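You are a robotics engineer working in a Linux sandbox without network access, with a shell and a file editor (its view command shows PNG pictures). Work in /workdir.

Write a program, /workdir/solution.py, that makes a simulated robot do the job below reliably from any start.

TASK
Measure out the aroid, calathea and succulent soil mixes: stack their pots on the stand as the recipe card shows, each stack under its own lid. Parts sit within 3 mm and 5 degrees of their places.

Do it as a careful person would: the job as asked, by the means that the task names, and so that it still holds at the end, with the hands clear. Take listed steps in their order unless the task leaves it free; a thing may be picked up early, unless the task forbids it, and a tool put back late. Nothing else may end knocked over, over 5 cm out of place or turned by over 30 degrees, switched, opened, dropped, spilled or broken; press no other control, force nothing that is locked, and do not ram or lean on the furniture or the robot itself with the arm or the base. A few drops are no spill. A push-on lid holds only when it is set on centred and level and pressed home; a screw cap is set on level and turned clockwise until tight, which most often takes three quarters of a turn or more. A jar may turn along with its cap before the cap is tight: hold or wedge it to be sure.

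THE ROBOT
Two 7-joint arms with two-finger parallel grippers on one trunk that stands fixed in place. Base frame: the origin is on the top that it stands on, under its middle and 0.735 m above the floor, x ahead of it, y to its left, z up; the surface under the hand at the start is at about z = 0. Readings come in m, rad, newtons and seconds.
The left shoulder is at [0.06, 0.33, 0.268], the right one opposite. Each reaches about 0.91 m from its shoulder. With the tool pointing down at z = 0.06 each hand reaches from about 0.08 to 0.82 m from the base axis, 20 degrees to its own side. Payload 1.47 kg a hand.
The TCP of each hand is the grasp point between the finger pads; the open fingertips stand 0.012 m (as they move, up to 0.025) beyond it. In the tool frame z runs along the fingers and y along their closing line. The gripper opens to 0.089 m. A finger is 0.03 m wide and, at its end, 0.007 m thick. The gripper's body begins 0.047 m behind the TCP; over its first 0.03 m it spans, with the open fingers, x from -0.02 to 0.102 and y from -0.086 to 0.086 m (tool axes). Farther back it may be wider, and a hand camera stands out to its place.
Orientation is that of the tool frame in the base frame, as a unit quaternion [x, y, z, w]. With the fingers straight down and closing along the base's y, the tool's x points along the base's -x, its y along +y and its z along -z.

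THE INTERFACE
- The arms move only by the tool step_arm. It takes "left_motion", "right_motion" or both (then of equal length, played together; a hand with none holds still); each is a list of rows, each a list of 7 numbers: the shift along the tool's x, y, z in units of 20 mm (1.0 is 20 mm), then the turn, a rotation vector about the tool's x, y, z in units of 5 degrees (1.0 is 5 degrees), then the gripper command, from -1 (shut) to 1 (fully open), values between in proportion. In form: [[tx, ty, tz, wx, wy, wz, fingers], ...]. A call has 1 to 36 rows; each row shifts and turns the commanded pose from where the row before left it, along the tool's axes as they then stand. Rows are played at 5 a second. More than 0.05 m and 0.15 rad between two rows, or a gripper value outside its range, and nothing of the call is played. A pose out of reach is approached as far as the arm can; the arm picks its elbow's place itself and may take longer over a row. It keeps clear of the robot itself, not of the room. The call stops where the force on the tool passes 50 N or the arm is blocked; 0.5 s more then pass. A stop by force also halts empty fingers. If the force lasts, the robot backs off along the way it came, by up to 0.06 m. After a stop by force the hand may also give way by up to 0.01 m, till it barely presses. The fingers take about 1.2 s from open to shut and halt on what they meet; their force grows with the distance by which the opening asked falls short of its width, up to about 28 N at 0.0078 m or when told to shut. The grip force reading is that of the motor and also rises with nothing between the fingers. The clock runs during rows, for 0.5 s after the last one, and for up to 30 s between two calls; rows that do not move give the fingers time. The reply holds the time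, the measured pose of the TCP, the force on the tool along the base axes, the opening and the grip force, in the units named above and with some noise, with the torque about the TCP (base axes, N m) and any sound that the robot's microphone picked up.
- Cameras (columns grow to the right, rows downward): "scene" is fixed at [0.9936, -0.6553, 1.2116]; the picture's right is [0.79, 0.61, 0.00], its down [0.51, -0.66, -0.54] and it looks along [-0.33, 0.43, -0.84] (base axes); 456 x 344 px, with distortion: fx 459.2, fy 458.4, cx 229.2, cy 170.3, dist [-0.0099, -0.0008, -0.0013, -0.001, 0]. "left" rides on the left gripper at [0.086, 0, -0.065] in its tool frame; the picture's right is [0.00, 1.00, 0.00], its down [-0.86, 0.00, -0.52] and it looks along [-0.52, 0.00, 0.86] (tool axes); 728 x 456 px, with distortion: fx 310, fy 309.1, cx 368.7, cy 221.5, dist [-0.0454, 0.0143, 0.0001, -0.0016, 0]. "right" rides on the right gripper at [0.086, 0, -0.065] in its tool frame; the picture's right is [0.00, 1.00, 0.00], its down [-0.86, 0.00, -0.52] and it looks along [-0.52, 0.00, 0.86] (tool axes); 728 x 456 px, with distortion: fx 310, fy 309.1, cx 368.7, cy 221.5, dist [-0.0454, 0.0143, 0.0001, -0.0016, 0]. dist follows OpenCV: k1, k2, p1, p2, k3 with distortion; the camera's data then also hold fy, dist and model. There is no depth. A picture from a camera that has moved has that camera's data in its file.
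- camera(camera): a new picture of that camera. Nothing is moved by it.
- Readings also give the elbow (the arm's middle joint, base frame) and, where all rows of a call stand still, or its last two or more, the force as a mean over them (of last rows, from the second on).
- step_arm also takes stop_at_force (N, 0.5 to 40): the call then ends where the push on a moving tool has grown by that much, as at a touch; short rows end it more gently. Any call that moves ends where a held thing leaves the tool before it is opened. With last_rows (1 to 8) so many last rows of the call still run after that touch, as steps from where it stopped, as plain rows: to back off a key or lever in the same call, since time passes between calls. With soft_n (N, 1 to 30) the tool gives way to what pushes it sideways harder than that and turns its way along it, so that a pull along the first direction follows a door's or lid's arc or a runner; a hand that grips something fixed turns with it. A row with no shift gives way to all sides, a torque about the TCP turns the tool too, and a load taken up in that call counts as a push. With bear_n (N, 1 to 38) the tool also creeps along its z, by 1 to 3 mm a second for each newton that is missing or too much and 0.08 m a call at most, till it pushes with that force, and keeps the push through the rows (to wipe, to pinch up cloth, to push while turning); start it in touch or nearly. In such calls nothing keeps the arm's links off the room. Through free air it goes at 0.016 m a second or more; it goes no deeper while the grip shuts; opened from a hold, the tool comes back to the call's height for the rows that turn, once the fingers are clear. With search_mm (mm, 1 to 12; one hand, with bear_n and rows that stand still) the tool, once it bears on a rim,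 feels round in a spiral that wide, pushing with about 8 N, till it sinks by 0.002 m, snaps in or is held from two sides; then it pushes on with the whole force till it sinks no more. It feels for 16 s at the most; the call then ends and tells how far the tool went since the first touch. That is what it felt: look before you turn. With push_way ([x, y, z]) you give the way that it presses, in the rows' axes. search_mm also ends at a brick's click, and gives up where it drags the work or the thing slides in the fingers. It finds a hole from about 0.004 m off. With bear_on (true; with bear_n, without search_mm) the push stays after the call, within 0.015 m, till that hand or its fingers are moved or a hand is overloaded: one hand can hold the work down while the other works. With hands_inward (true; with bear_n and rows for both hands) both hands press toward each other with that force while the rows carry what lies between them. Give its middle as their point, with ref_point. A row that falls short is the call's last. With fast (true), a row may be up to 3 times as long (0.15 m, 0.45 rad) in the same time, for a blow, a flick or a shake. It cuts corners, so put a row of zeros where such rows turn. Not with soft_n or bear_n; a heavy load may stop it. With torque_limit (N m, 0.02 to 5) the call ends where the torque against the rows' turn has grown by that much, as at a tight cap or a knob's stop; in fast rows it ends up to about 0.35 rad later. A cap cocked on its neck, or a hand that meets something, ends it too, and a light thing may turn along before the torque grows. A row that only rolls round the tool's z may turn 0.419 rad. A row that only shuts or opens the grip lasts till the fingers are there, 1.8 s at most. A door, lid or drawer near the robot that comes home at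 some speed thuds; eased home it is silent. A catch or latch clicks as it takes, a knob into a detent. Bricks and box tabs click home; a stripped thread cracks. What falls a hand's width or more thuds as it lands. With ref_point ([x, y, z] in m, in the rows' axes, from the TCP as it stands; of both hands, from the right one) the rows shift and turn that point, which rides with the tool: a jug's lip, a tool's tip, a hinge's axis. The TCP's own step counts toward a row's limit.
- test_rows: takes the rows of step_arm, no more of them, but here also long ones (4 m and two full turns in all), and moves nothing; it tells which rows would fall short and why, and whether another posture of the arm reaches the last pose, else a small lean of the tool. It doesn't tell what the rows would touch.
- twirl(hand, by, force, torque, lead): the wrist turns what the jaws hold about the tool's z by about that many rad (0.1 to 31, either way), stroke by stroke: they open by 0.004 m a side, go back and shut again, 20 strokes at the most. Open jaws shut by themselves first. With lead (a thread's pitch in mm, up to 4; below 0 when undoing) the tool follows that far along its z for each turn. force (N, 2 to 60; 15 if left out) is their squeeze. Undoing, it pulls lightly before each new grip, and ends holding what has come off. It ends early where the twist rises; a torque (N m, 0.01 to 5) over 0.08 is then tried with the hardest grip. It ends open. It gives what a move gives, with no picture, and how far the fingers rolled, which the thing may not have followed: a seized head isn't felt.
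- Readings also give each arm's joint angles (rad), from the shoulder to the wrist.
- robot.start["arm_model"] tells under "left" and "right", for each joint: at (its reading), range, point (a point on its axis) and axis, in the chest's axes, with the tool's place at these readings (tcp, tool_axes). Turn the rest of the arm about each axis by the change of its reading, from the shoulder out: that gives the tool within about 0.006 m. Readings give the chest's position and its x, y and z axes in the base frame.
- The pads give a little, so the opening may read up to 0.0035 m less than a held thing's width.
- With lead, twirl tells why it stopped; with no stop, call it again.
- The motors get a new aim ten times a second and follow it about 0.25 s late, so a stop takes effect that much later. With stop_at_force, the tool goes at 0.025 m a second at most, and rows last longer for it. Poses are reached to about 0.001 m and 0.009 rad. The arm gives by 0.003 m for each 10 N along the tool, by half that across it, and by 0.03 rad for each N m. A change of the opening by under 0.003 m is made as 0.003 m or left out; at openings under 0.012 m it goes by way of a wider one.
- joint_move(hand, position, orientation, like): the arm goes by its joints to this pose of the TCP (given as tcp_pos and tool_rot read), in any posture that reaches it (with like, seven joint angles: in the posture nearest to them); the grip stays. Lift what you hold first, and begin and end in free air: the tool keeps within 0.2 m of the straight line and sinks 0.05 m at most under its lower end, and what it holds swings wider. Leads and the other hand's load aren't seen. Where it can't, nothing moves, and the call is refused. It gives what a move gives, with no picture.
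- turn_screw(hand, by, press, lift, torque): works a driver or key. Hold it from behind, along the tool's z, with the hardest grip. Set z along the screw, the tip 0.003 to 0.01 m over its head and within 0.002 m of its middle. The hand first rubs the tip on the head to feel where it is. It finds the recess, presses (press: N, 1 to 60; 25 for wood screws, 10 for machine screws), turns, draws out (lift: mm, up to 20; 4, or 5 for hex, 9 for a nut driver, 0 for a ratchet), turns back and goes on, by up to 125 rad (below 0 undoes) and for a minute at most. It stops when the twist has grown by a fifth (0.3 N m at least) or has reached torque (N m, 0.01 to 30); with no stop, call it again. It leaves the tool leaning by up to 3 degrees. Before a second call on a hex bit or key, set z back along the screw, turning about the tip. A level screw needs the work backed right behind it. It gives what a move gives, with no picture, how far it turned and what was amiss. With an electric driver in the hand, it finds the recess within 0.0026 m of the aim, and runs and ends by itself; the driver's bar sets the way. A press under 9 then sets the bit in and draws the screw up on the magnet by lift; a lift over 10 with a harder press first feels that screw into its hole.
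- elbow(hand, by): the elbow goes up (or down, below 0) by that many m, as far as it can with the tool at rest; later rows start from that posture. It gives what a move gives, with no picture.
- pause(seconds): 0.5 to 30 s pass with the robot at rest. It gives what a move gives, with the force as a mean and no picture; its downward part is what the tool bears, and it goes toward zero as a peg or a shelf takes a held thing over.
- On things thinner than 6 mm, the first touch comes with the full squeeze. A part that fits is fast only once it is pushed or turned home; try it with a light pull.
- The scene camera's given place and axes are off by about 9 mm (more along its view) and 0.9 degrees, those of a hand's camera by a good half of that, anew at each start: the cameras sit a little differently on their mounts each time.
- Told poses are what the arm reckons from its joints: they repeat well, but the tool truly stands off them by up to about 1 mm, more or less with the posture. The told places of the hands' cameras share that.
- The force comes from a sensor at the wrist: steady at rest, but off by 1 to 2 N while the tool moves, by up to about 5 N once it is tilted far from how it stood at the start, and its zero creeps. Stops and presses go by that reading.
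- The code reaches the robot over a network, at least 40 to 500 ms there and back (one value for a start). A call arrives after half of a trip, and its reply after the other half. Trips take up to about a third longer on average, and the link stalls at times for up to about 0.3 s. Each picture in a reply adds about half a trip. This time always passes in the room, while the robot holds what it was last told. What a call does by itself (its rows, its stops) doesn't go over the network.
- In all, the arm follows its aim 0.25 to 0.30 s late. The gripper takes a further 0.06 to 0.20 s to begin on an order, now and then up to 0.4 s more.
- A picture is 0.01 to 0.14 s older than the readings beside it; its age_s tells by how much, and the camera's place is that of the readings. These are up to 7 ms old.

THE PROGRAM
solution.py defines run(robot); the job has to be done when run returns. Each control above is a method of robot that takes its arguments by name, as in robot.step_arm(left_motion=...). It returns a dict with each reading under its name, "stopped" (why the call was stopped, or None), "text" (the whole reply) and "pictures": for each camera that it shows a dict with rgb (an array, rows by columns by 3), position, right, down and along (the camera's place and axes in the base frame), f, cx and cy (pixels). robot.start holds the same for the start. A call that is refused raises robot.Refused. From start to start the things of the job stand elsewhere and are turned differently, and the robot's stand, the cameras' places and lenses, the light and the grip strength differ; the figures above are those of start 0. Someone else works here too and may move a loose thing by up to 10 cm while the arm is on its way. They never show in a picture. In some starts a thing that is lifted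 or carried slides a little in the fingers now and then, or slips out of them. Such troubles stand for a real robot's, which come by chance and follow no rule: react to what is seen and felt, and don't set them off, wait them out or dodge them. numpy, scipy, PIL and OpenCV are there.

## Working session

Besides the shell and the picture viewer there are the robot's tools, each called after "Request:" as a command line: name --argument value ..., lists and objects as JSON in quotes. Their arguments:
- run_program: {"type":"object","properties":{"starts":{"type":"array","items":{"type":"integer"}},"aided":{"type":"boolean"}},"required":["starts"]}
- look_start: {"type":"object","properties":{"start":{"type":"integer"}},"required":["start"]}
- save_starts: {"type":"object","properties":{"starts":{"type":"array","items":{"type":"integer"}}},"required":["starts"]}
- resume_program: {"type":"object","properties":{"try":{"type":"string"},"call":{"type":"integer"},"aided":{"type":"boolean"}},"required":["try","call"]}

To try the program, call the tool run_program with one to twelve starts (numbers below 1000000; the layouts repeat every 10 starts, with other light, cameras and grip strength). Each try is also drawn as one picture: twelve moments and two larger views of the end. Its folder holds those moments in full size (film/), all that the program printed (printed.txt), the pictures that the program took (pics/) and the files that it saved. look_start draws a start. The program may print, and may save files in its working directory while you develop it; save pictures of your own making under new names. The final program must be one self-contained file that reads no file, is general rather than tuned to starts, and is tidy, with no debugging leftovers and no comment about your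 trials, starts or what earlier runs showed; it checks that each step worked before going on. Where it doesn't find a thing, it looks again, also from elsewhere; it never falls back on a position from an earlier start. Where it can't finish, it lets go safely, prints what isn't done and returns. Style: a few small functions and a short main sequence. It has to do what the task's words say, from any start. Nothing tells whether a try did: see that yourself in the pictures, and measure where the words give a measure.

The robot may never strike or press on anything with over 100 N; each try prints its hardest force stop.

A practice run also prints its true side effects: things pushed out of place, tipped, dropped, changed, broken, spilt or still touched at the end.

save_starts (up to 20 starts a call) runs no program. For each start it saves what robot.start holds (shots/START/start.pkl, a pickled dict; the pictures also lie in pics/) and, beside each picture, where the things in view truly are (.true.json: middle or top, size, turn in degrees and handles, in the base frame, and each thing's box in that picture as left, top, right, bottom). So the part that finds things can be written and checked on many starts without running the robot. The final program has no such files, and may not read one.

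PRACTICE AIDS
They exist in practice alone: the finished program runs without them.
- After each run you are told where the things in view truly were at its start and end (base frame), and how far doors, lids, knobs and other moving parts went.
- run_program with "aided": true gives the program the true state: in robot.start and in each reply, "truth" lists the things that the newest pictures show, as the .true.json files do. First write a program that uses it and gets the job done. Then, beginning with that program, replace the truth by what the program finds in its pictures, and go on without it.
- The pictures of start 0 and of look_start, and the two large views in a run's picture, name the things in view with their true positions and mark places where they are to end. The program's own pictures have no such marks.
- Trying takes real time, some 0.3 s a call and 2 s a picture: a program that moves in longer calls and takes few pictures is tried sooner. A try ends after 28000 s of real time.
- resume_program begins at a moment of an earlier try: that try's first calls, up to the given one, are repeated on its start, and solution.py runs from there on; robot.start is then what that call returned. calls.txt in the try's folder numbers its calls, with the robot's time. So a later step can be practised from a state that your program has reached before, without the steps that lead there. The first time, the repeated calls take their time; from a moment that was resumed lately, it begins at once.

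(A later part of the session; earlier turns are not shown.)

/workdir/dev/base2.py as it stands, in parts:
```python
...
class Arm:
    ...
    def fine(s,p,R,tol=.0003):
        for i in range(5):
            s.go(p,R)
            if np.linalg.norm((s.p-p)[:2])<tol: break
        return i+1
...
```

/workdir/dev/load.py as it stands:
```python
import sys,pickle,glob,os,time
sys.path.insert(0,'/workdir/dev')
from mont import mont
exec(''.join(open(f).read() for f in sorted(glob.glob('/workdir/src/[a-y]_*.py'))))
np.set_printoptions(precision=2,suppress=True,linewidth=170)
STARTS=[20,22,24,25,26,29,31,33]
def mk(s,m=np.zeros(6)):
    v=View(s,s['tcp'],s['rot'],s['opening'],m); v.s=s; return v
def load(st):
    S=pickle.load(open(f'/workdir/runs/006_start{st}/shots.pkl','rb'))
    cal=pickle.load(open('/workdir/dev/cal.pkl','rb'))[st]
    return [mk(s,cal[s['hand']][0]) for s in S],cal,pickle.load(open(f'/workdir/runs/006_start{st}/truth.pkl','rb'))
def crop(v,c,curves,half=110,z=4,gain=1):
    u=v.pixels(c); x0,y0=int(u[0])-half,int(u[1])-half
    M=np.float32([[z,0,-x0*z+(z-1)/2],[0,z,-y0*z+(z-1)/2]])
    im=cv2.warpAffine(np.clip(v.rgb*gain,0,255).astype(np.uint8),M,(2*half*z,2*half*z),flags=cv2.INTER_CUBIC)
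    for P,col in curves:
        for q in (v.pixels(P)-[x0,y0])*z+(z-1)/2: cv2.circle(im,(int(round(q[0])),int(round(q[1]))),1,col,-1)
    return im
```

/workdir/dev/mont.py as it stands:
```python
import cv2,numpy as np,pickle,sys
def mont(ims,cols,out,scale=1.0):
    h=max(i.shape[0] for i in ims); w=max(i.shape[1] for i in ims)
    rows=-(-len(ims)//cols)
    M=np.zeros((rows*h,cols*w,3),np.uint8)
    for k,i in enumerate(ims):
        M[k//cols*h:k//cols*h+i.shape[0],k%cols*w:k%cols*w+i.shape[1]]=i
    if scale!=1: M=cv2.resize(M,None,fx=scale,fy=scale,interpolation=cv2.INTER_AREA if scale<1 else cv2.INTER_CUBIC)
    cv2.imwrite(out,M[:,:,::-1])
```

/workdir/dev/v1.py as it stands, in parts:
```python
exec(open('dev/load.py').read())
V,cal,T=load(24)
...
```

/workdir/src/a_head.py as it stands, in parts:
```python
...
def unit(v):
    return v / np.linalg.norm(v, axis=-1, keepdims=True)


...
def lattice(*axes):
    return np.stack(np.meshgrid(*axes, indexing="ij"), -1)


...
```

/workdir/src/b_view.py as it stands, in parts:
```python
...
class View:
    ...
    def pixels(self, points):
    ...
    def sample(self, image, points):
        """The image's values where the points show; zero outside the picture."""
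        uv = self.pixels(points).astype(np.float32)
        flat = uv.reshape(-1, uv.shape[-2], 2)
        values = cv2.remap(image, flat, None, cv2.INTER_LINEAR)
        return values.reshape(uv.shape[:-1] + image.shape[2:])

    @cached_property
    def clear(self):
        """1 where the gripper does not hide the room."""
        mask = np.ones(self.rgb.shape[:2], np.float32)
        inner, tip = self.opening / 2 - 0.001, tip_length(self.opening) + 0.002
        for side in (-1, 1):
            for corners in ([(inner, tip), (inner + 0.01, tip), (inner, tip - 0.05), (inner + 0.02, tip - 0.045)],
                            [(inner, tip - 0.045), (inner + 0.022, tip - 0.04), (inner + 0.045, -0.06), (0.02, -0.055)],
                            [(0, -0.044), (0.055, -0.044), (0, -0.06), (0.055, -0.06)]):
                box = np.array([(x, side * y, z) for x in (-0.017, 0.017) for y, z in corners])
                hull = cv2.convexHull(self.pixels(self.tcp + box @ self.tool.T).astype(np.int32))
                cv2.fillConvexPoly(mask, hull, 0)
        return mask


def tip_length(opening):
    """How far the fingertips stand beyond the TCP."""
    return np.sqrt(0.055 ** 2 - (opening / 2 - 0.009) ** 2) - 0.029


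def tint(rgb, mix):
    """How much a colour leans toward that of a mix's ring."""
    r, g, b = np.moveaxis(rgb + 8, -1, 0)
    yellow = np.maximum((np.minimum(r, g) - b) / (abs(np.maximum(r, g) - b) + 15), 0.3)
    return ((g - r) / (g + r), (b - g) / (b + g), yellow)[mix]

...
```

View /workdir/v/a.png

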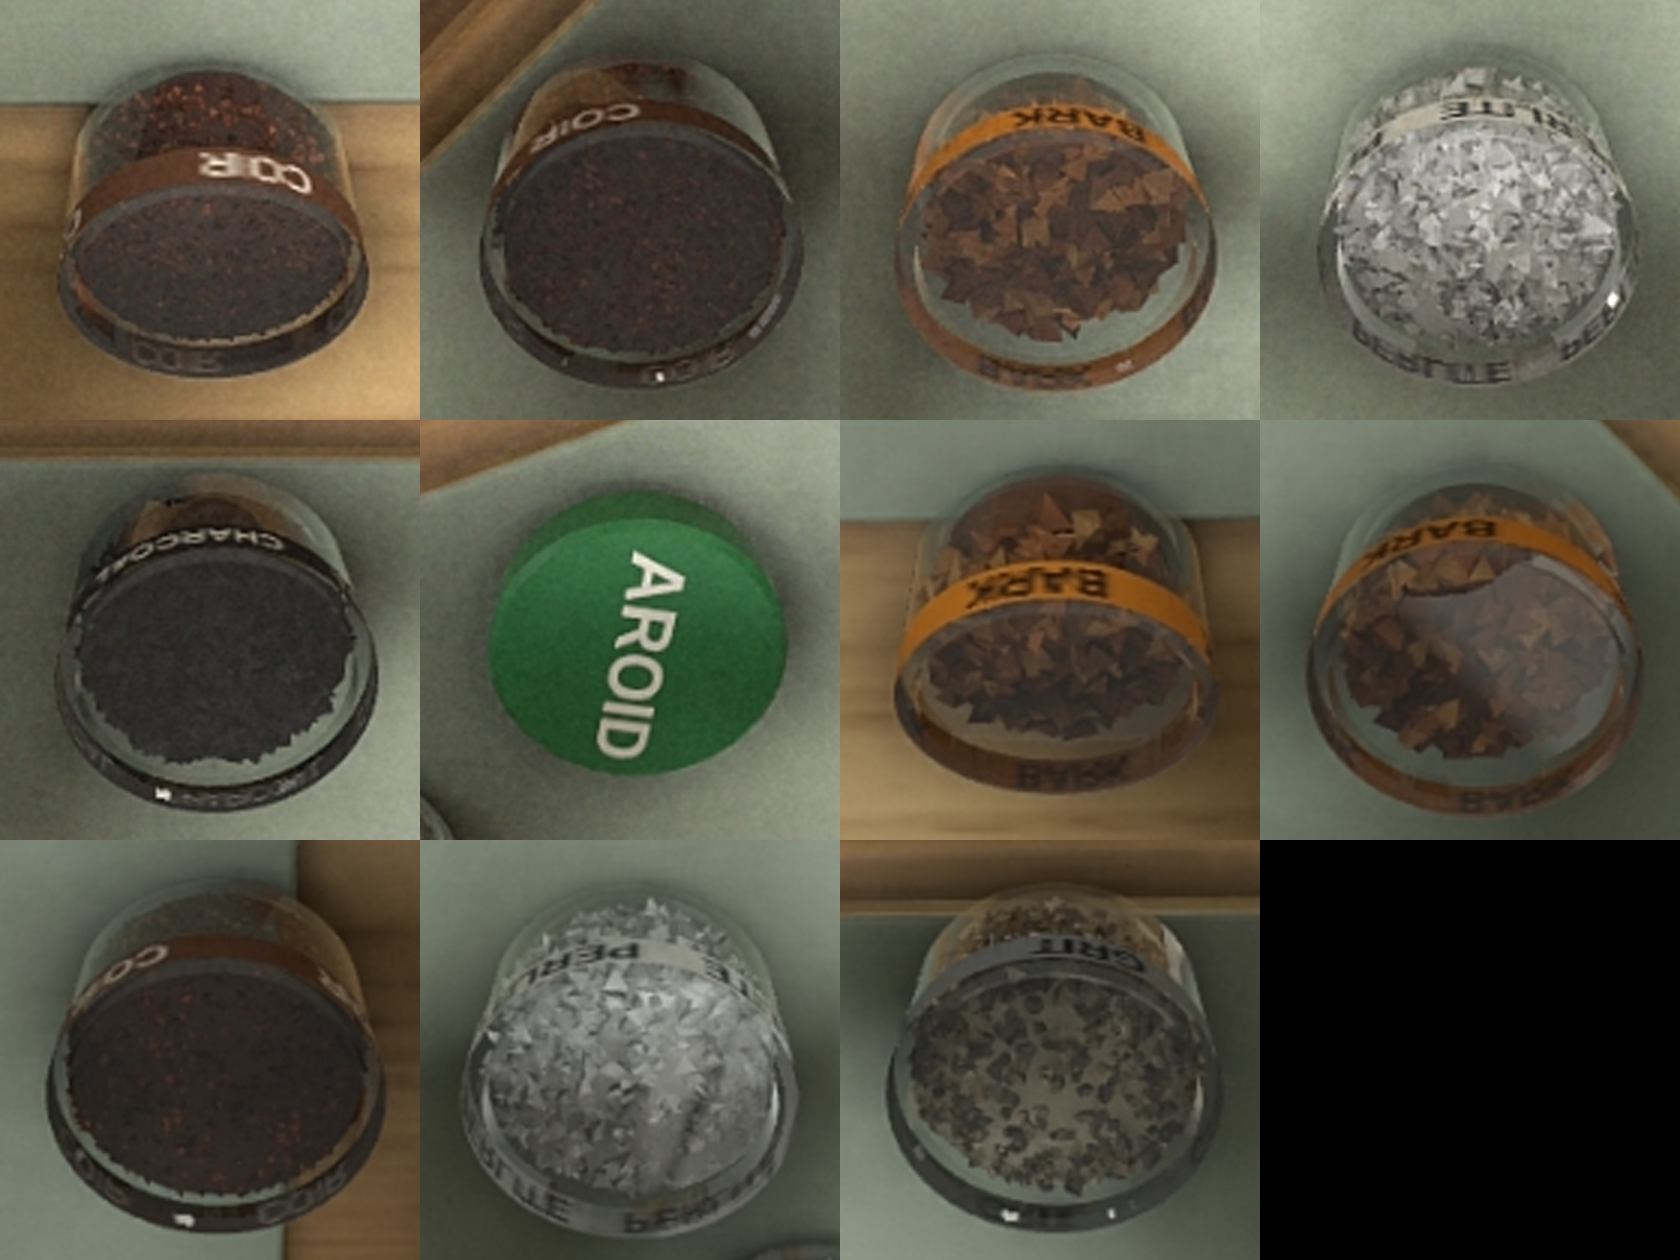

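View /workdir/v/b.png

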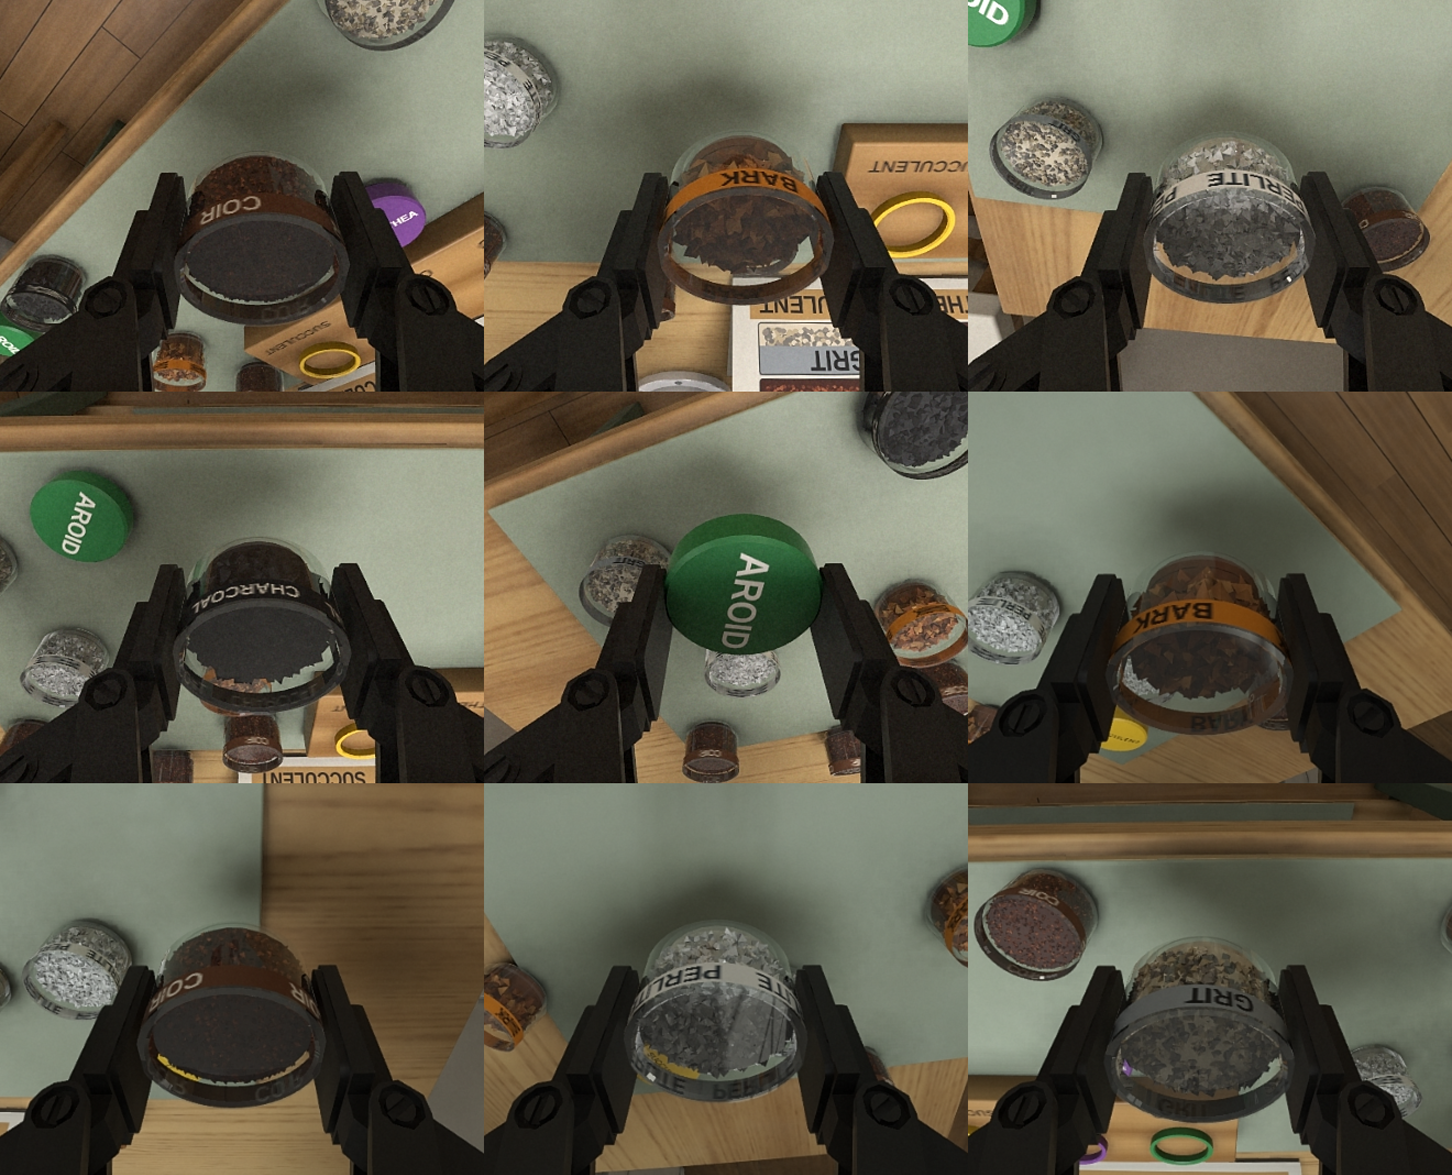

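```bash
cd /workdir; cat > dev/t4.py <<'E'
exec(open('dev/load.py').read())
def grads(v):
    L=np.log(cv2.GaussianBlur(v.rgb,(0,0),.7)+12)
    gx=cv2.Sobel(L,cv2.CV_32F,1,0)/8; gy=cv2.Sobel(L,cv2.CV_32F,0,1)/8
    return gx,gy
acc={}
hs=np.arange(.006,-.040,-.00025)
for st in STARTS:
    V,cal,T=load(st)
    for v in V:
        if v.s['tag'] not in('closeA','closeB','around'): continue
        t=v.s['thing']
        if t['tilt']: continue
        c=np.array(t['centre']); 
        tt=[u for u in v.s['truth'] if u['name']==t['name'] and np.linalg.norm(np.array(u['centre'])-c)<.004]
        if not tt: continue
        lid='lid' in t['name']
        top=np.r_[tt[0]['centre'][:2],MAT_Z+(LID_HEIGHT if lid else POT_HEIGHT)]
        d=v.place-top; a0=np.arctan2(d[1],d[0])
        a=a0+np.linspace(-np.pi/2,1.5*np.pi,180)
        ring=np.stack([np.cos(a),np.sin(a),0*a],-1); tan=np.stack([-np.sin(a),np.cos(a),0*a],-1)
        P=top+ring[None]*RADIUS+hs[:,None,None]*UP
        tn=unit(v.pixels(P+tan*1e-4)-v.pixels(P))
        gx,gy=grads(v)
        e=np.linalg.norm(v.sample(gx,P)*tn[...,1:2]-v.sample(gy,P)*tn[...,0:1],axis=-1)
        acc.setdefault((t['name'],v.s['tag']=='around'),[]).append(np.tanh(e/.15))
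ims=[]
for k in sorted(acc,key=lambda k:(k[1],'lid' in k[0])):
    m=np.mean(acc[k],0); im=np.repeat((np.clip(m,0,1)*255).astype(np.uint8)[...,None],3,2)
    im=cv2.resize(im,None,fx=2,fy=2)
    for h in (0,-.01,-.02,-.03): im[int((.006-h)/.00025*2)+1,::6]=(255,0,0)
    cv2.putText(im,'%s %d'%(k[0],len(acc[k])),(5,360),0,.6,(255,255,0),1); ims.append(im)
mont(ims,4,'v/a.png')
E
python3 dev/t4.py
```

```text
(no output)
```

View /workdir/v/a.png

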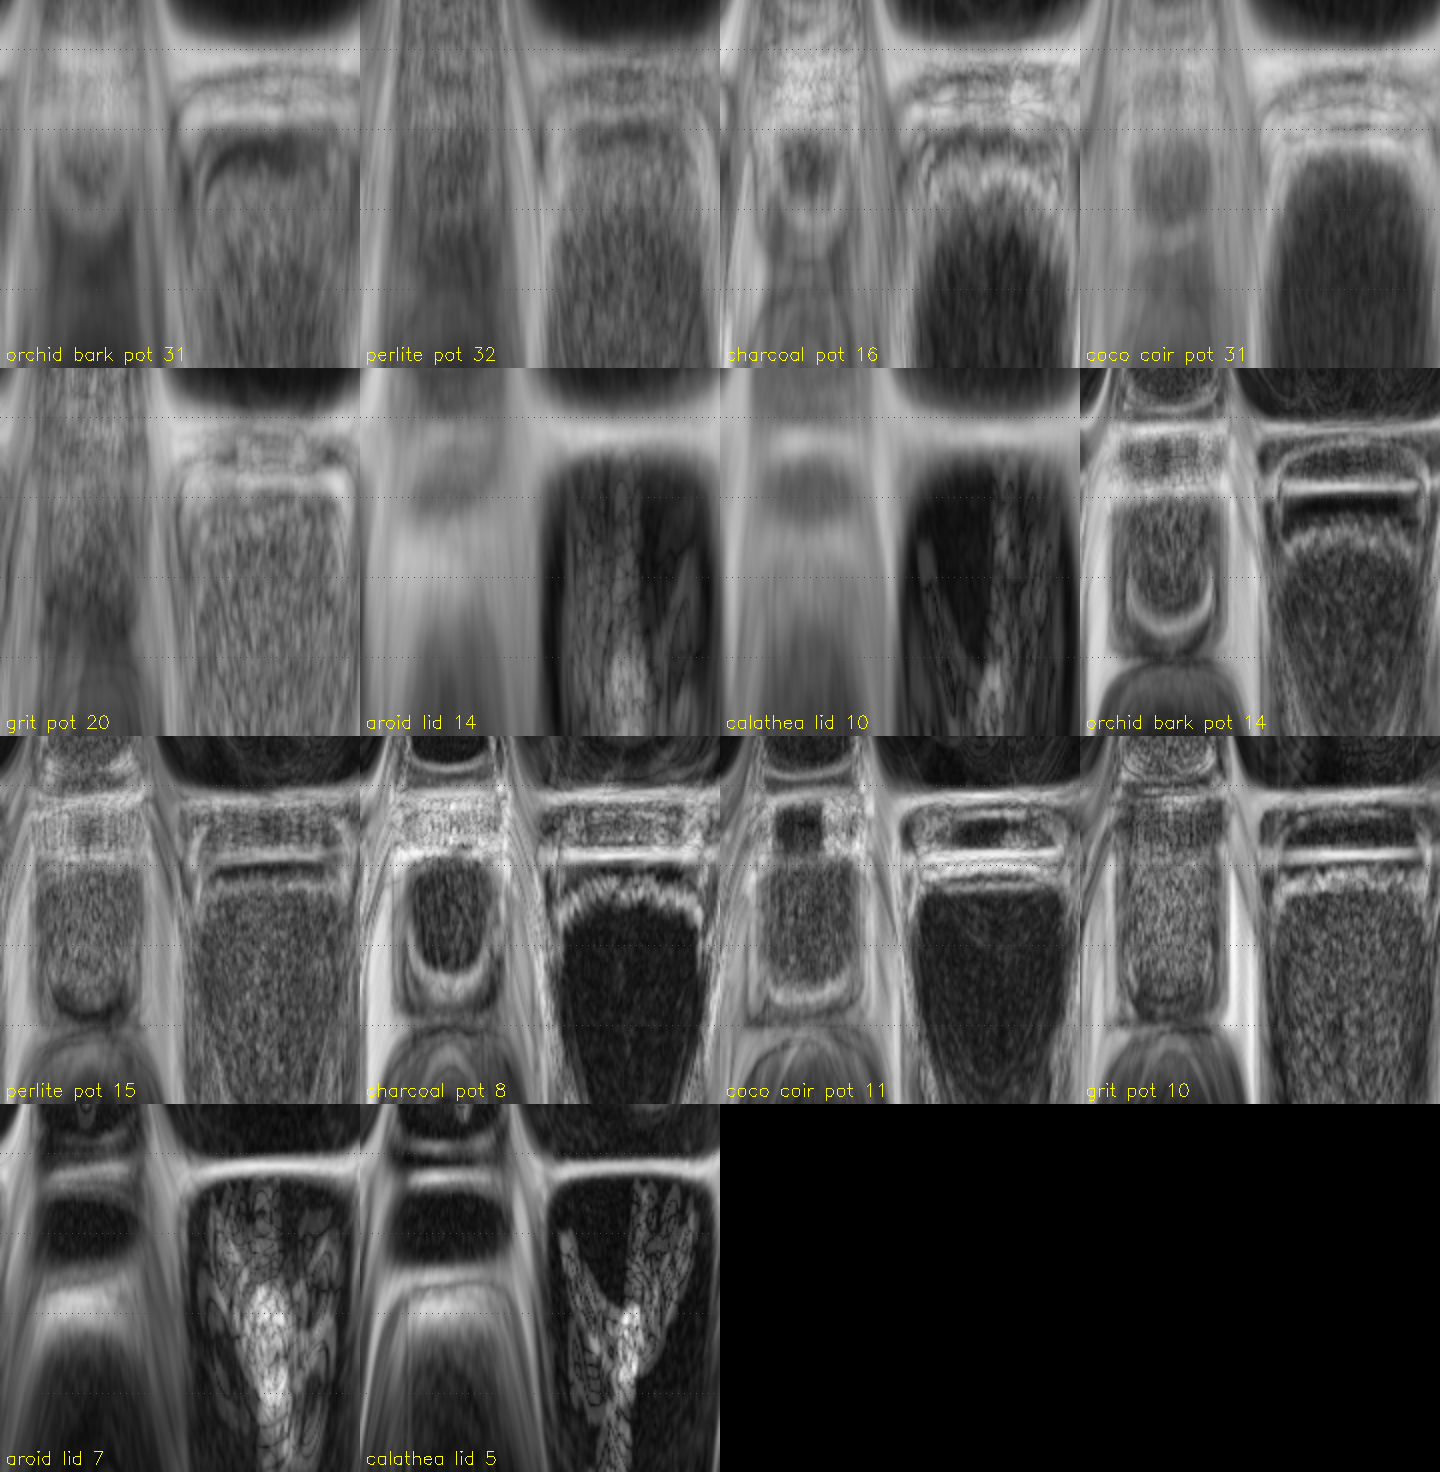

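```bash
cd /workdir; python3 - <<'E'
s=open('src/b_view.py').read()
s=s.replace('''        return mask

''','''        return mask

    @cached_property
    def edges(self):
        """Edge strength as (cos, sin) of twice the edge's direction, from coarse to fine."""
        light = np.log(cv2.GaussianBlur(self.rgb, (0, 0), 0.8) + 15)
        dx, dy = (cv2.Sobel(light, cv2.CV_32F, *order, scale=1 / 8) for order in ((1, 0), (0, 1)))
        xx, yy, xy = ((a * b).sum(2) for a, b in ((dx, dx), (dy, dy), (dx, dy)))
        weight = self.clear / np.sqrt((xx + yy + 0.03 ** 2) * (xx + yy + 0.2 ** 2))
        field = np.dstack([(yy - xx) * weight, -2 * xy * weight])
        return [cv2.GaussianBlur(field, (0, 0), blur) for blur in (2.5, 1.2)] + [field]

''',1)
s=s.replace('''        uv = self.pixels(points).astype(np.float32)
        flat = uv.reshape(-1, uv.shape[-2], 2)
        values = cv2.remap(image, flat, None, cv2.INTER_LINEAR)
        return values.reshape(uv.shape[:-1] + image.shape[2:])
''','''        return read(image, self.pixels(points))
''')
s=s.replace('''def tip_length(''','''def read(image, uv):
    values = cv2.remap(image, uv.astype(np.float32).reshape(-1, uv.shape[-2], 2), None, cv2.INTER_LINEAR)
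    return values.reshape(uv.shape[:-1] + image.shape[2:])


def tip_length(''')
open('src/b_view.py','w').write(s)
E
cat > src/c_fit.py <<'E'

# ---------------------------------------------------------------- pots and lids

@dataclass(eq=False)
class Thing:
    """A pot or lid: the middle of its top, and its axis from foot to top."""
    lid: bool
    top: np.ndarray
    axis: np.ndarray
    score: float = 0.0
    name: str = ""

    @property
    def height(self):
        return LID_HEIGHT if self.lid else POT_HEIGHT

    @property
    def foot(self):
        return self.top - self.axis * self.height

    @property
    def tilt(self):
        return np.degrees(np.arccos(np.clip(self.axis[2], -1, 1)))


def outline(view, lid, tops, axes):
    """Curves of the edges that a pot (its label's two borders) or a lid shows, for each pose."""
    side = unit(np.cross(axes, view.place - tops + 1e-7))
    frame = np.stack([np.cross(side, axes), side, axes], 1)
    whole, half = np.linspace(0, 2 * np.pi, 49), np.linspace(-1.1, 1.1, 17)
    rims = [(whole, 0.0262, 0.0018), (half, 0.0265, 0.0145)] if lid else [(whole, 0.026, 0.001), (whole, 0.026, 0.0087)]
    return [tops[:, None] + np.c_[r * np.cos(a), r * np.sin(a), 0 * a - depth] @ frame for a, r, depth in rims]


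def agreement(views, lid, tops, axes, detail):
    """How well the pictures' edges follow the outline, for each pose."""
    total, count = 0.0, 0.0
    for view in views:
        for curve in outline(view, lid, tops, axes):
            uv = view.pixels(curve)
            du, dv = np.moveaxis(unit(np.diff(uv, axis=1) + 1e-9), -1, 0)
            middles = view.pixels(curve[:, 1:]) * 0 + (uv[:, 1:] + uv[:, :-1]) / 2
            edge = read(view.edges[detail], middles)
            total = total + (edge[..., 0] * (du * du - dv * dv) + edge[..., 1] * 2 * du * dv).sum(1)
            count = count + read(view.clear, middles).sum(1)
    return total / np.maximum(count, 50)


def fit(views, thing, shifts, turns=(), step=0.002):
    """The best pose near thing's, shifted only along shifts and turned only about turns."""
    moves = np.array([np.r_[s, 0, 0, 0] for s in shifts] + [np.r_[0, 0, 0, t / RADIUS] for t in turns])
    moves = lattice(*[[0, -1, 1]] * len(moves)).reshape(-1, len(moves)) @ moves
    top, axis = thing.top, thing.axis
    for detail, size in ((0, step), (1, step / 2), (2, step / 4), (2, step / 10)):
        for _ in range(12):
            tops, axes = top + moves[:, :3] * size, unit(axis + np.cross(moves[:, 3:] * size, axis))
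            scores = agreement(views, thing.lid, tops, axes, detail)
            top, axis = tops[scores.argmax()], axes[scores.argmax()]
            if scores.argmax() == 0:
                break
    return replace(thing, top=top, axis=axis, score=scores.max())

E
sed -i 's/view.pixels(curve\[:, 1:\]) \* 0 + //' src/c_fit.py
cat > dev/t5.py <<'E'
exec(open('dev/load.py').read())
X,Y,Z=np.eye(3)
rng=np.random.default_rng(0)
ims=[];R={}
for st in STARTS:
    V,cal,T=load(st)
    for i,v in enumerate(V):
        if v.s['tag']!='closeA': continue
        t=v.s['thing']; c=np.array(t['centre']); vs=[v,V[i+1]]
        tt=[u for u in V[i+1].s['truth'] if u['name']==t['name'] and np.linalg.norm(np.array(u['centre'])-c)<.004]
        if not tt: continue
        lid='lid' in t['name']; c=np.array(tt[0]['centre'])
        h=LID_HEIGHT if lid else POT_HEIGHT
        th=Thing(lid,np.r_[c[:2]+rng.normal(0,.0015,2),MAT_Z+h],UP)
        t0=time.time(); a=fit(vs,th,[X,Y]); b=fit(vs,a,[X,Y,Z],[X,Y]); dt=time.time()-t0
        e=(b.top-b.axis*h/2-c)*1000
        R.setdefault(t['name'] if not t['tilt'] else 'tilted',[]).append(np.r_[(a.top-c)[:2]*1000,a.score,e,b.tilt-t['tilt'],b.score,dt])
        if t['tilt'] or abs(e).max()>1.5 or b.tilt>4: print(st,t['name'],t['tilt'],R[t['name'] if not t['tilt'] else 'tilted'][-1])
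for k,r in R.items():
    r=np.array(r); print(k,len(r)); print('  mean',r.mean(0)); print('  std ',r.std(0),'min score',r[:,[2,7]].min(0))
E
python3 dev/t5.py
```

```text
20 coco coir pot 22 [  0.19   0.8    0.31  -3.37   1.46 -10.11  -3.9    0.37   0.15]
20 perlite pot 0 [-0.38  0.06  0.34 -0.36 -5.1  -7.43 11.63  0.35  0.1 ]
22 coco coir pot 23 [ 2.81  2.05  0.3   0.56 -0.55 -0.47 -0.81  0.5   0.1 ]
22 perlite pot 0 [ 1.06 -0.56  0.32 -2.92 -2.01 -5.63  9.86  0.33  0.09]
24 coco coir pot 16 [ 0.11  1.07  0.34 -1.25  0.44  0.06 -0.39  0.63  0.1 ]
24 orchid bark pot 0 [-1.1  -0.27  0.57 -2.17 -0.27 -1.26  7.22  0.53  0.09]
24 perlite pot 0 [-1.01 -0.56  0.33 -0.49  3.13 -4.62 10.12  0.33  0.09]
24 orchid bark pot 18 [-3.31 -0.32  0.28 -0.7  -0.62 -1.46 -1.5   0.59  0.09]
25 orchid bark pot 0 [ 1.11 -2.54  0.45  2.47 -2.31  2.3   0.48  0.53  0.1 ]
25 perlite pot 0 [ 1.29 -2.39  0.27 -0.58  0.03 -3.56 11.21  0.3   0.08]
25 charcoal pot 0 [ 1.08 -2.22  0.46  2.59 -1.86  2.31  1.59  0.55  0.09]
25 aroid lid 0 [ 0.95 -1.81  0.6   1.19 -2.24  1.4   1.56  0.64  0.07]
25 coco coir pot 0 [ 1.38 -0.27  0.56  2.53 -0.14  1.8   1.18  0.66  0.09]
25 grit pot 0 [ 2.01 -1.93  0.48  2.22 -1.81  0.71  2.03  0.52  0.09]
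25 perlite pot 20 [ 0.23  0.22  0.24 -0.4   0.92 -1.01  0.06  0.44  0.1 ]
25 perlite pot 0 [ 1.78  0.55  0.29 -1.54 -6.26  0.96 45.41  0.33  0.12]
26 orchid bark pot 0 [ 0.87 -0.36  0.47 -0.13 -0.49 -1.16  7.05  0.47  0.09]
26 perlite pot 0 [ 0.87 -0.67  0.3  -0.51  2.68 -4.97  9.14  0.32  0.11]
26 charcoal pot 0 [ 0.57 -0.14  0.49  1.61 -0.2   1.2   1.19  0.5   0.08]
26 orchid bark pot 0 [ 0.05  0.98  0.38 -4.6  -1.97 -5.58 13.75  0.37  0.09]
26 perlite pot 0 [-0.05  1.29  0.35 -0.31  2.46 -1.76  3.76  0.37  0.09]
29 aroid lid 19 [ 0.61  1.08  0.4  -1.46 -0.25 -3.45 -3.76  0.54  0.08]
29 perlite pot 0 [-0.38  0.58  0.37 -1.85  0.28 -1.79  2.16  0.39  0.09]
29 perlite pot 0 [-0.23 -0.45  0.41 -3.31  0.88 -4.94  9.76  0.42  0.09]
29 calathea lid 0 [ 0.18 -0.03  0.53 -0.42 -1.34 -2.29  2.07  0.52  0.09]
31 perlite pot 0 [-1.2   0.85  0.3  -2.71  3.59 -4.85 15.45  0.31  0.09]
31 perlite pot 0 [-0.05  0.14  0.35  1.05  0.54 -0.19  8.78  0.36  0.11]
31 grit pot 0 [ 0.56  0.27  0.41 -2.32  1.51 -4.14  9.78  0.42  0.09]
33 perlite pot 0 [-0.05 -0.16  0.29 -1.09  1.24 -1.52 10.08  0.28  0.1 ]
33 orchid bark pot 0 [-0.48 -0.8   0.51 -3.2  -3.13 -4.96  4.02  0.45  0.1 ]
33 perlite pot 0 [-0.53 -0.95  0.3  -2.56 -0.99 -2.27  3.44  0.31  0.09]
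tilted 6
  mean [ 0.11  0.82  0.31 -1.1   0.24 -2.74 -1.72  0.51  0.1 ]
  std  [1.79 0.74 0.05 1.2  0.77 3.48 1.57 0.09 0.02] min score [0.24 0.37]
orchid bark pot 15
  mean [ 0.01 -0.2   0.5  -0.51 -0.49 -0.5   3.09  0.51  0.09]
  std  [0.64 0.79 0.05 1.67 1.13 2.07 3.57 0.05 0.01] min score [0.38 0.37]
perlite pot 16
  mean [ 0.   -0.14  0.33 -1.06  0.06 -2.59  9.79  0.35  0.09]
  std  [ 0.81  0.82  0.04  1.25  2.61  2.54 10.08  0.04  0.01] min score [0.27 0.28]
charcoal pot 8
  mean [-0.04 -0.22  0.53  0.48 -0.27  0.93  0.99  0.56  0.08]
  std  [0.61 0.83 0.06 1.03 0.8  0.64 0.41 0.04 0.01] min score [0.46 0.5 ]
aroid lid 7
  mean [ 0.02 -0.49  0.58  0.   -0.47  0.13  1.51  0.59  0.07]
  std  [0.77 0.71 0.03 0.78 0.84 0.6  0.2  0.03 0.01] min score [0.52 0.53]
coco coir pot 15
  mean [ 0.1  -0.09  0.53  0.08 -0.14  0.21  0.96  0.55  0.08]
  std  [0.63 0.5  0.04 0.9  0.54 0.73 0.46 0.05 0.01] min score [0.48 0.5 ]
grit pot 10
  mean [ 0.15 -0.23  0.47 -0.15  0.   -0.2   2.01  0.48  0.08]
  std  [0.85 0.76 0.03 1.15 0.86 1.36 2.66 0.04 0.01] min score [0.41 0.42]
calathea lid 5
  mean [ 0.41  0.11  0.48  0.14 -0.14 -0.66  1.51  0.48  0.08]
  std  [0.34 0.21 0.03 0.47 0.64 0.87 0.39 0.03 0.01] min score [0.44 0.45]
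```

```bash
cd /workdir; python3 - <<'E'
s=open('src/c_fit.py').read()
s=s.replace('''def fit(views, thing, shifts, turns=(), step=0.002):''','''def fit(views, thing, shifts, turns=(), skip=0):''')
s=s.replace('''((0, step), (1, step / 2), (2, step / 4), (2, step / 10)):''','''((0, 0.002), (1, 0.001), (2, 0.0004), (2, 0.00015))[skip:]:''')
open('src/c_fit.py','w').write(s)
E
cat > dev/t6.py <<'E'
exec(open('dev/load.py').read())
X,Y,Z=np.eye(3)
ims=[];R={}
for st in STARTS:
    V,cal,T=load(st)
    for i,v in enumerate(V):
        if v.s['tag']!='shut' or v.opening<.04: continue
        w=V[i+1]
        if w.opening<.04: continue
        t=v.s['thing']; c=np.array(t['centre']); lid='lid' in t['name']
        h=LID_HEIGHT if lid else POT_HEIGHT
        th=Thing(lid,np.r_[c[:2],MAT_Z+h],UP)
        a=fit([v],th,[X,Y]); 
        def loc(b,v): return np.r_[v.tool.T@(b.foot-v.tcp)*1000,np.degrees(np.arcsin((v.tool.T@b.axis)[0]))]
        a2=fit([v],a,[X,Y,Z],[v.tool[:,1]],skip=1)
        M=w.tool@v.tool.T
        b=fit([w],replace(a,top=w.tcp+M@(a.top-v.tcp),axis=M@a.axis),[X,Y,Z],[w.tool[:,1]],skip=1)
        r=np.r_[loc(a,v),loc(a2,v)-loc(a,v),loc(b,w)-loc(a2,v),a.score,b.score]
        R.setdefault(t['name'],[]).append(r)
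        if abs(r[8:11]).max()>.8: print(st,t['name'],r)
for k,r in R.items():
    r=np.array(r); print(k,len(r)); print('  mean',r.mean(0)); print('  std ',r.std(0),'min score',r[:,-2:].min(0))
E
python3 dev/t6.py
```

```text
20 charcoal pot [ 0.2   0.39 34.6   0.1   0.    0.    0.    0.   -3.42 -0.49  1.53  1.87  0.8   0.8 ]
20 aroid lid [-1.67 -0.19 30.29  0.23 -0.95 -0.    0.59  0.99 -1.11 -0.4   0.85  0.33  0.52  0.66]
20 coco coir pot [ 0.66  0.81 29.   -0.11 -1.36 -0.14  0.9   0.33 -1.15 -0.25  0.89  0.55  0.59  0.68]
20 orchid bark pot [-3.4  -0.13 31.01 -0.19 -1.3   0.1   1.    0.   -1.27 -0.49  0.95  0.33  0.6   0.71]
22 perlite pot [ 4.68  0.62 32.78 -0.23 -0.45  0.    0.1   0.55 -0.26  0.25  1.   -0.    0.58  0.73]
22 charcoal pot [ 1.39 -0.32 35.    0.1  -0.68  0.07  0.45  0.33 -1.4   0.51  0.81  0.55  0.72  0.74]
22 aroid lid [-0.83  0.93 29.3  -0.23 -0.79  0.2   0.24  1.54 -1.23 -0.75  0.74  0.66  0.49  0.69]
22 orchid bark pot [-2.85  0.11 29.9  -0.09 -2.99  0.32  1.6   0.99  2.32  0.01 -1.2  -0.99  0.55  0.72]
22 grit pot [ 0.55  1.06 34.1   0.16  0.15 -0.03 -0.15  0.   -2.03 -0.35  1.39  0.88  0.49  0.59]
24 coco coir pot [-4.12  1.38 30.37  0.51 -1.1   0.11  0.69  0.33  1.13 -0.71 -0.84 -0.33  0.66  0.7 ]
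24 orchid bark pot [ 1.52  0.36 33.61  0.23 -0.11 -0.25 -0.55  0.66 -1.49  0.09  1.2   0.22  0.57  0.72]
24 coco coir pot [ 2.35  0.47 33.12  0.34 -1.36 -0.    0.79  0.88  1.75  0.   -0.64 -0.55  0.63  0.7 ]
24 perlite pot [ 1.38  1.23 35.8  -0.09 -0.63 -0.88  1.   -0.22  0.03  0.06 -0.9   0.77  0.35  0.58]
24 grit pot [-0.83  0.52 30.   -0.23 -1.25  0.15  0.55  0.88  2.65 -0.16 -0.94 -0.88  0.62  0.63]
25 orchid bark pot [ 0.42  1.25 30.2  -0.11 -0.14 -0.7  -0.56  1.32 -2.5  -0.3   1.53  0.88  0.57  0.71]
25 perlite pot [-2.32  0.09 29.8   0.11 -0.59  0.11 -0.11  0.99  2.96  0.07 -1.69 -0.99  0.43  0.68]
25 charcoal pot [ 2.91  0.6  33.52  0.23  2.28 -0.08 -2.59 -0.11 -1.61 -0.47  1.39  0.55  0.56  0.79]
25 perlite pot [ 1.51  0.75 35.   -0.07  1.37  0.01 -0.81 -0.88 -1.41 -0.25  1.26  0.88  0.44  0.59]
25 calathea lid [ 0.14  0.39 30.3   0.11 -1.36 -0.14  1.04  1.32 -0.72 -0.01  1.04  0.33  0.54  0.6 ]
26 aroid lid [ 1.35 -0.73 34.8  -0.07 -1.35 -0.16  0.9   1.32 -0.64  0.05  0.95  0.22  0.54  0.69]
26 coco coir pot [-1.26  0.07 31.1   0.12 -1.16  0.    0.54  1.21  1.01 -0.16  0.11 -0.66  0.53  0.65]
26 calathea lid [ 6.27 -0.94 31.71  0.15 -1.33  0.11  0.89  1.65 -0.8   0.24  0.89  0.55  0.45  0.53]
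29 coco coir pot [ 0.22 -0.02 31.6   0.23 -0.51  0.15  0.3   0.33 -1.34  0.29  1.26  0.55  0.6   0.67]
29 orchid bark pot [-3.31  0.05 30.11 -0.09 -2.32  0.27  1.55  0.66  0.78 -0.47 -1.15  0.22  0.49  0.74]
29 perlite pot [ 3.47  0.48 32.32  0.23 -0.15 -0.    0.15  0.   -0.61  0.26  1.    0.33  0.64  0.7 ]
31 charcoal pot [ 2.3   0.01 33.9   0.    1.21  0.   -1.15 -0.33 -2.31  0.24  1.95  1.21  0.61  0.76]
31 coco coir pot [-2.75 -0.02 30.6  -0.   -0.51 -0.    0.3   0.33 -0.8  -0.    0.85  0.55  0.72  0.67]
31 coco coir pot [-0.27  0.55 29.9   0.23 -2.52 -0.15  1.58  1.21  1.11 -0.25 -0.83 -0.88  0.56  0.65]
31 perlite pot [ 3.61  0.25 33.92  0.23  0.51  0.   -0.15 -0.33 -1.42  0.45  0.44  0.66  0.55  0.61]
31 calathea lid [ 0.61  0.29 35.6   0.09 -0.55  0.04  0.4   0.88 -1.46 -0.2   1.19  0.88  0.5   0.6 ]
33 perlite pot [-3.4   0.72 31.4   0.02  0.32 -0.11 -0.3   0.   -1.13 -0.07  0.6   0.33  0.52  0.65]
33 charcoal pot [ 3.52 -0.08 33.39 -0.11  0.24 -0.15 -0.45  0.33 -2.36 -0.1   2.39  0.88  0.65  0.69]
33 aroid lid [ 1.08  0.75 35.9  -0.09  2.19  0.32 -1.81 -1.21 -4.18 -0.16  2.9   2.75  0.53  0.69]
33 coco coir pot [ 0.62  0.93 31.21  0.23  0.    0.    0.    0.   -1.2  -0.15  0.85  0.55  0.58  0.65]
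33 orchid bark pot [-4.35  0.74 30.58  0.26 -1.97  0.28  1.19  0.88  1.48 -0.56 -1.04 -0.55  0.58  0.71]
33 perlite pot [ 2.9   1.13 33.4   0.   -0.76  0.    0.55  0.33 -1.16 -0.19  0.99  0.88  0.54  0.65]
orchid bark pot 14
  mean [-2.08  0.22 30.71  0.05 -0.96 -0.01  0.46  0.53 -0.05 -0.18 -0.01  0.03  0.6   0.7 ]
  std  [2.55 0.44 1.2  0.16 0.85 0.24 0.65 0.33 1.18 0.3  0.81 0.47 0.07 0.03] min score [0.49 0.64]
perlite pot 15
  mean [ 1.08  0.43 32.99  0.04 -0.13 -0.07  0.08  0.1  -0.1   0.03  0.17  0.16  0.53  0.66]
  std  [2.84 0.58 1.92 0.15 0.64 0.22 0.48 0.41 1.06 0.19 0.77 0.51 0.08 0.06] min score [0.35 0.56]
charcoal pot 8
  mean [ 1.67  0.13 33.6   0.03 -0.02  0.01 -0.19  0.22 -1.42  0.04  1.01  0.63  0.68  0.73]
  std  [2.08 0.32 1.37 0.12 1.19 0.09 1.12 0.38 1.18 0.35 0.89 0.63 0.09 0.05] min score [0.56 0.65]
aroid lid 7
  mean [ 1.    0.31 33.4  -0.03 -0.4   0.07  0.05  0.94 -1.16 -0.12  0.91  0.68  0.52  0.69]
  std  [1.89 0.59 2.54 0.15 1.15 0.16 0.92 0.9  1.28 0.34 0.85 0.88 0.04 0.02] min score [0.44 0.66]
coco coir pot 10
  mean [-0.29  0.38 30.96  0.2  -1.05  0.02  0.64  0.53  0.02 -0.08  0.1  -0.    0.6   0.66]
  std  [2.55 0.55 1.23 0.16 0.68 0.1  0.43 0.4  1.09 0.28 0.76 0.54 0.06 0.02] min score [0.48 0.64]
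grit pot 10
  mean [ 1.86  0.38 32.11  0.05 -0.89 -0.01  0.51  0.66 -0.1   0.06  0.17  0.08  0.55  0.64]
  std  [3.06 0.34 1.46 0.16 0.97 0.15 0.65 0.41 1.11 0.26 0.58 0.43 0.05 0.03] min score [0.46 0.58]
calathea lid 5
  mean [ 2.53 -0.04 33.24  0.05 -1.2  -0.03  0.9   1.43 -0.55  0.14  0.61  0.26  0.5   0.56]
  std  [2.75 0.48 2.28 0.09 0.33 0.1  0.27 0.31 0.61 0.25 0.61 0.46 0.04 0.03] min score [0.45 0.52]
```

```bash
cd /workdir; cat > dev/v1.py <<'E'
exec(open('dev/load.py').read())
X,Y,Z=np.eye(3)
V,cal,T=load(33)
ims=[]
for i,v in enumerate(V):
    if v.s['tag']=='shut' and len(ims)<6:
        w=V[i+1]; t=v.s['thing']; c=np.array(t['centre']); lid='lid' in t['name']
        if len(ims)==0 and lid: continue
        a=fit([v],Thing(lid,np.r_[c[:2],MAT_Z+(LID_HEIGHT if lid else POT_HEIGHT)],UP),[X,Y])
        M=w.tool@v.tool.T
        b=replace(a,top=w.tcp+M@(a.top-v.tcp),axis=M@a.axis)
        for u,th in((v,a),(w,b)):
            cs=outline(u,lid,th.top[None],th.axis[None])
            u.edges
            e=cv2.morphologyEx(u.clear,cv2.MORPH_GRADIENT,np.ones((2,2)))>0
            u.rgb=u.rgb*1.5; u.rgb[e]=(0,255,255)
            ims.append(crop(u,th.top,[(k[0],(255,0,0)) for k in cs],half=110,z=2))
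v=V[0]; e=cv2.morphologyEx(v.clear,cv2.MORPH_GRADIENT,np.ones((2,2)))>0; v.rgb[e]=(0,255,255)
mont(ims,3,'v/a.png',1.2); mont([v.rgb.astype(np.uint8)],1,'v/b.png')
E
python3 dev/v1.py
```

```text
(no output)
```

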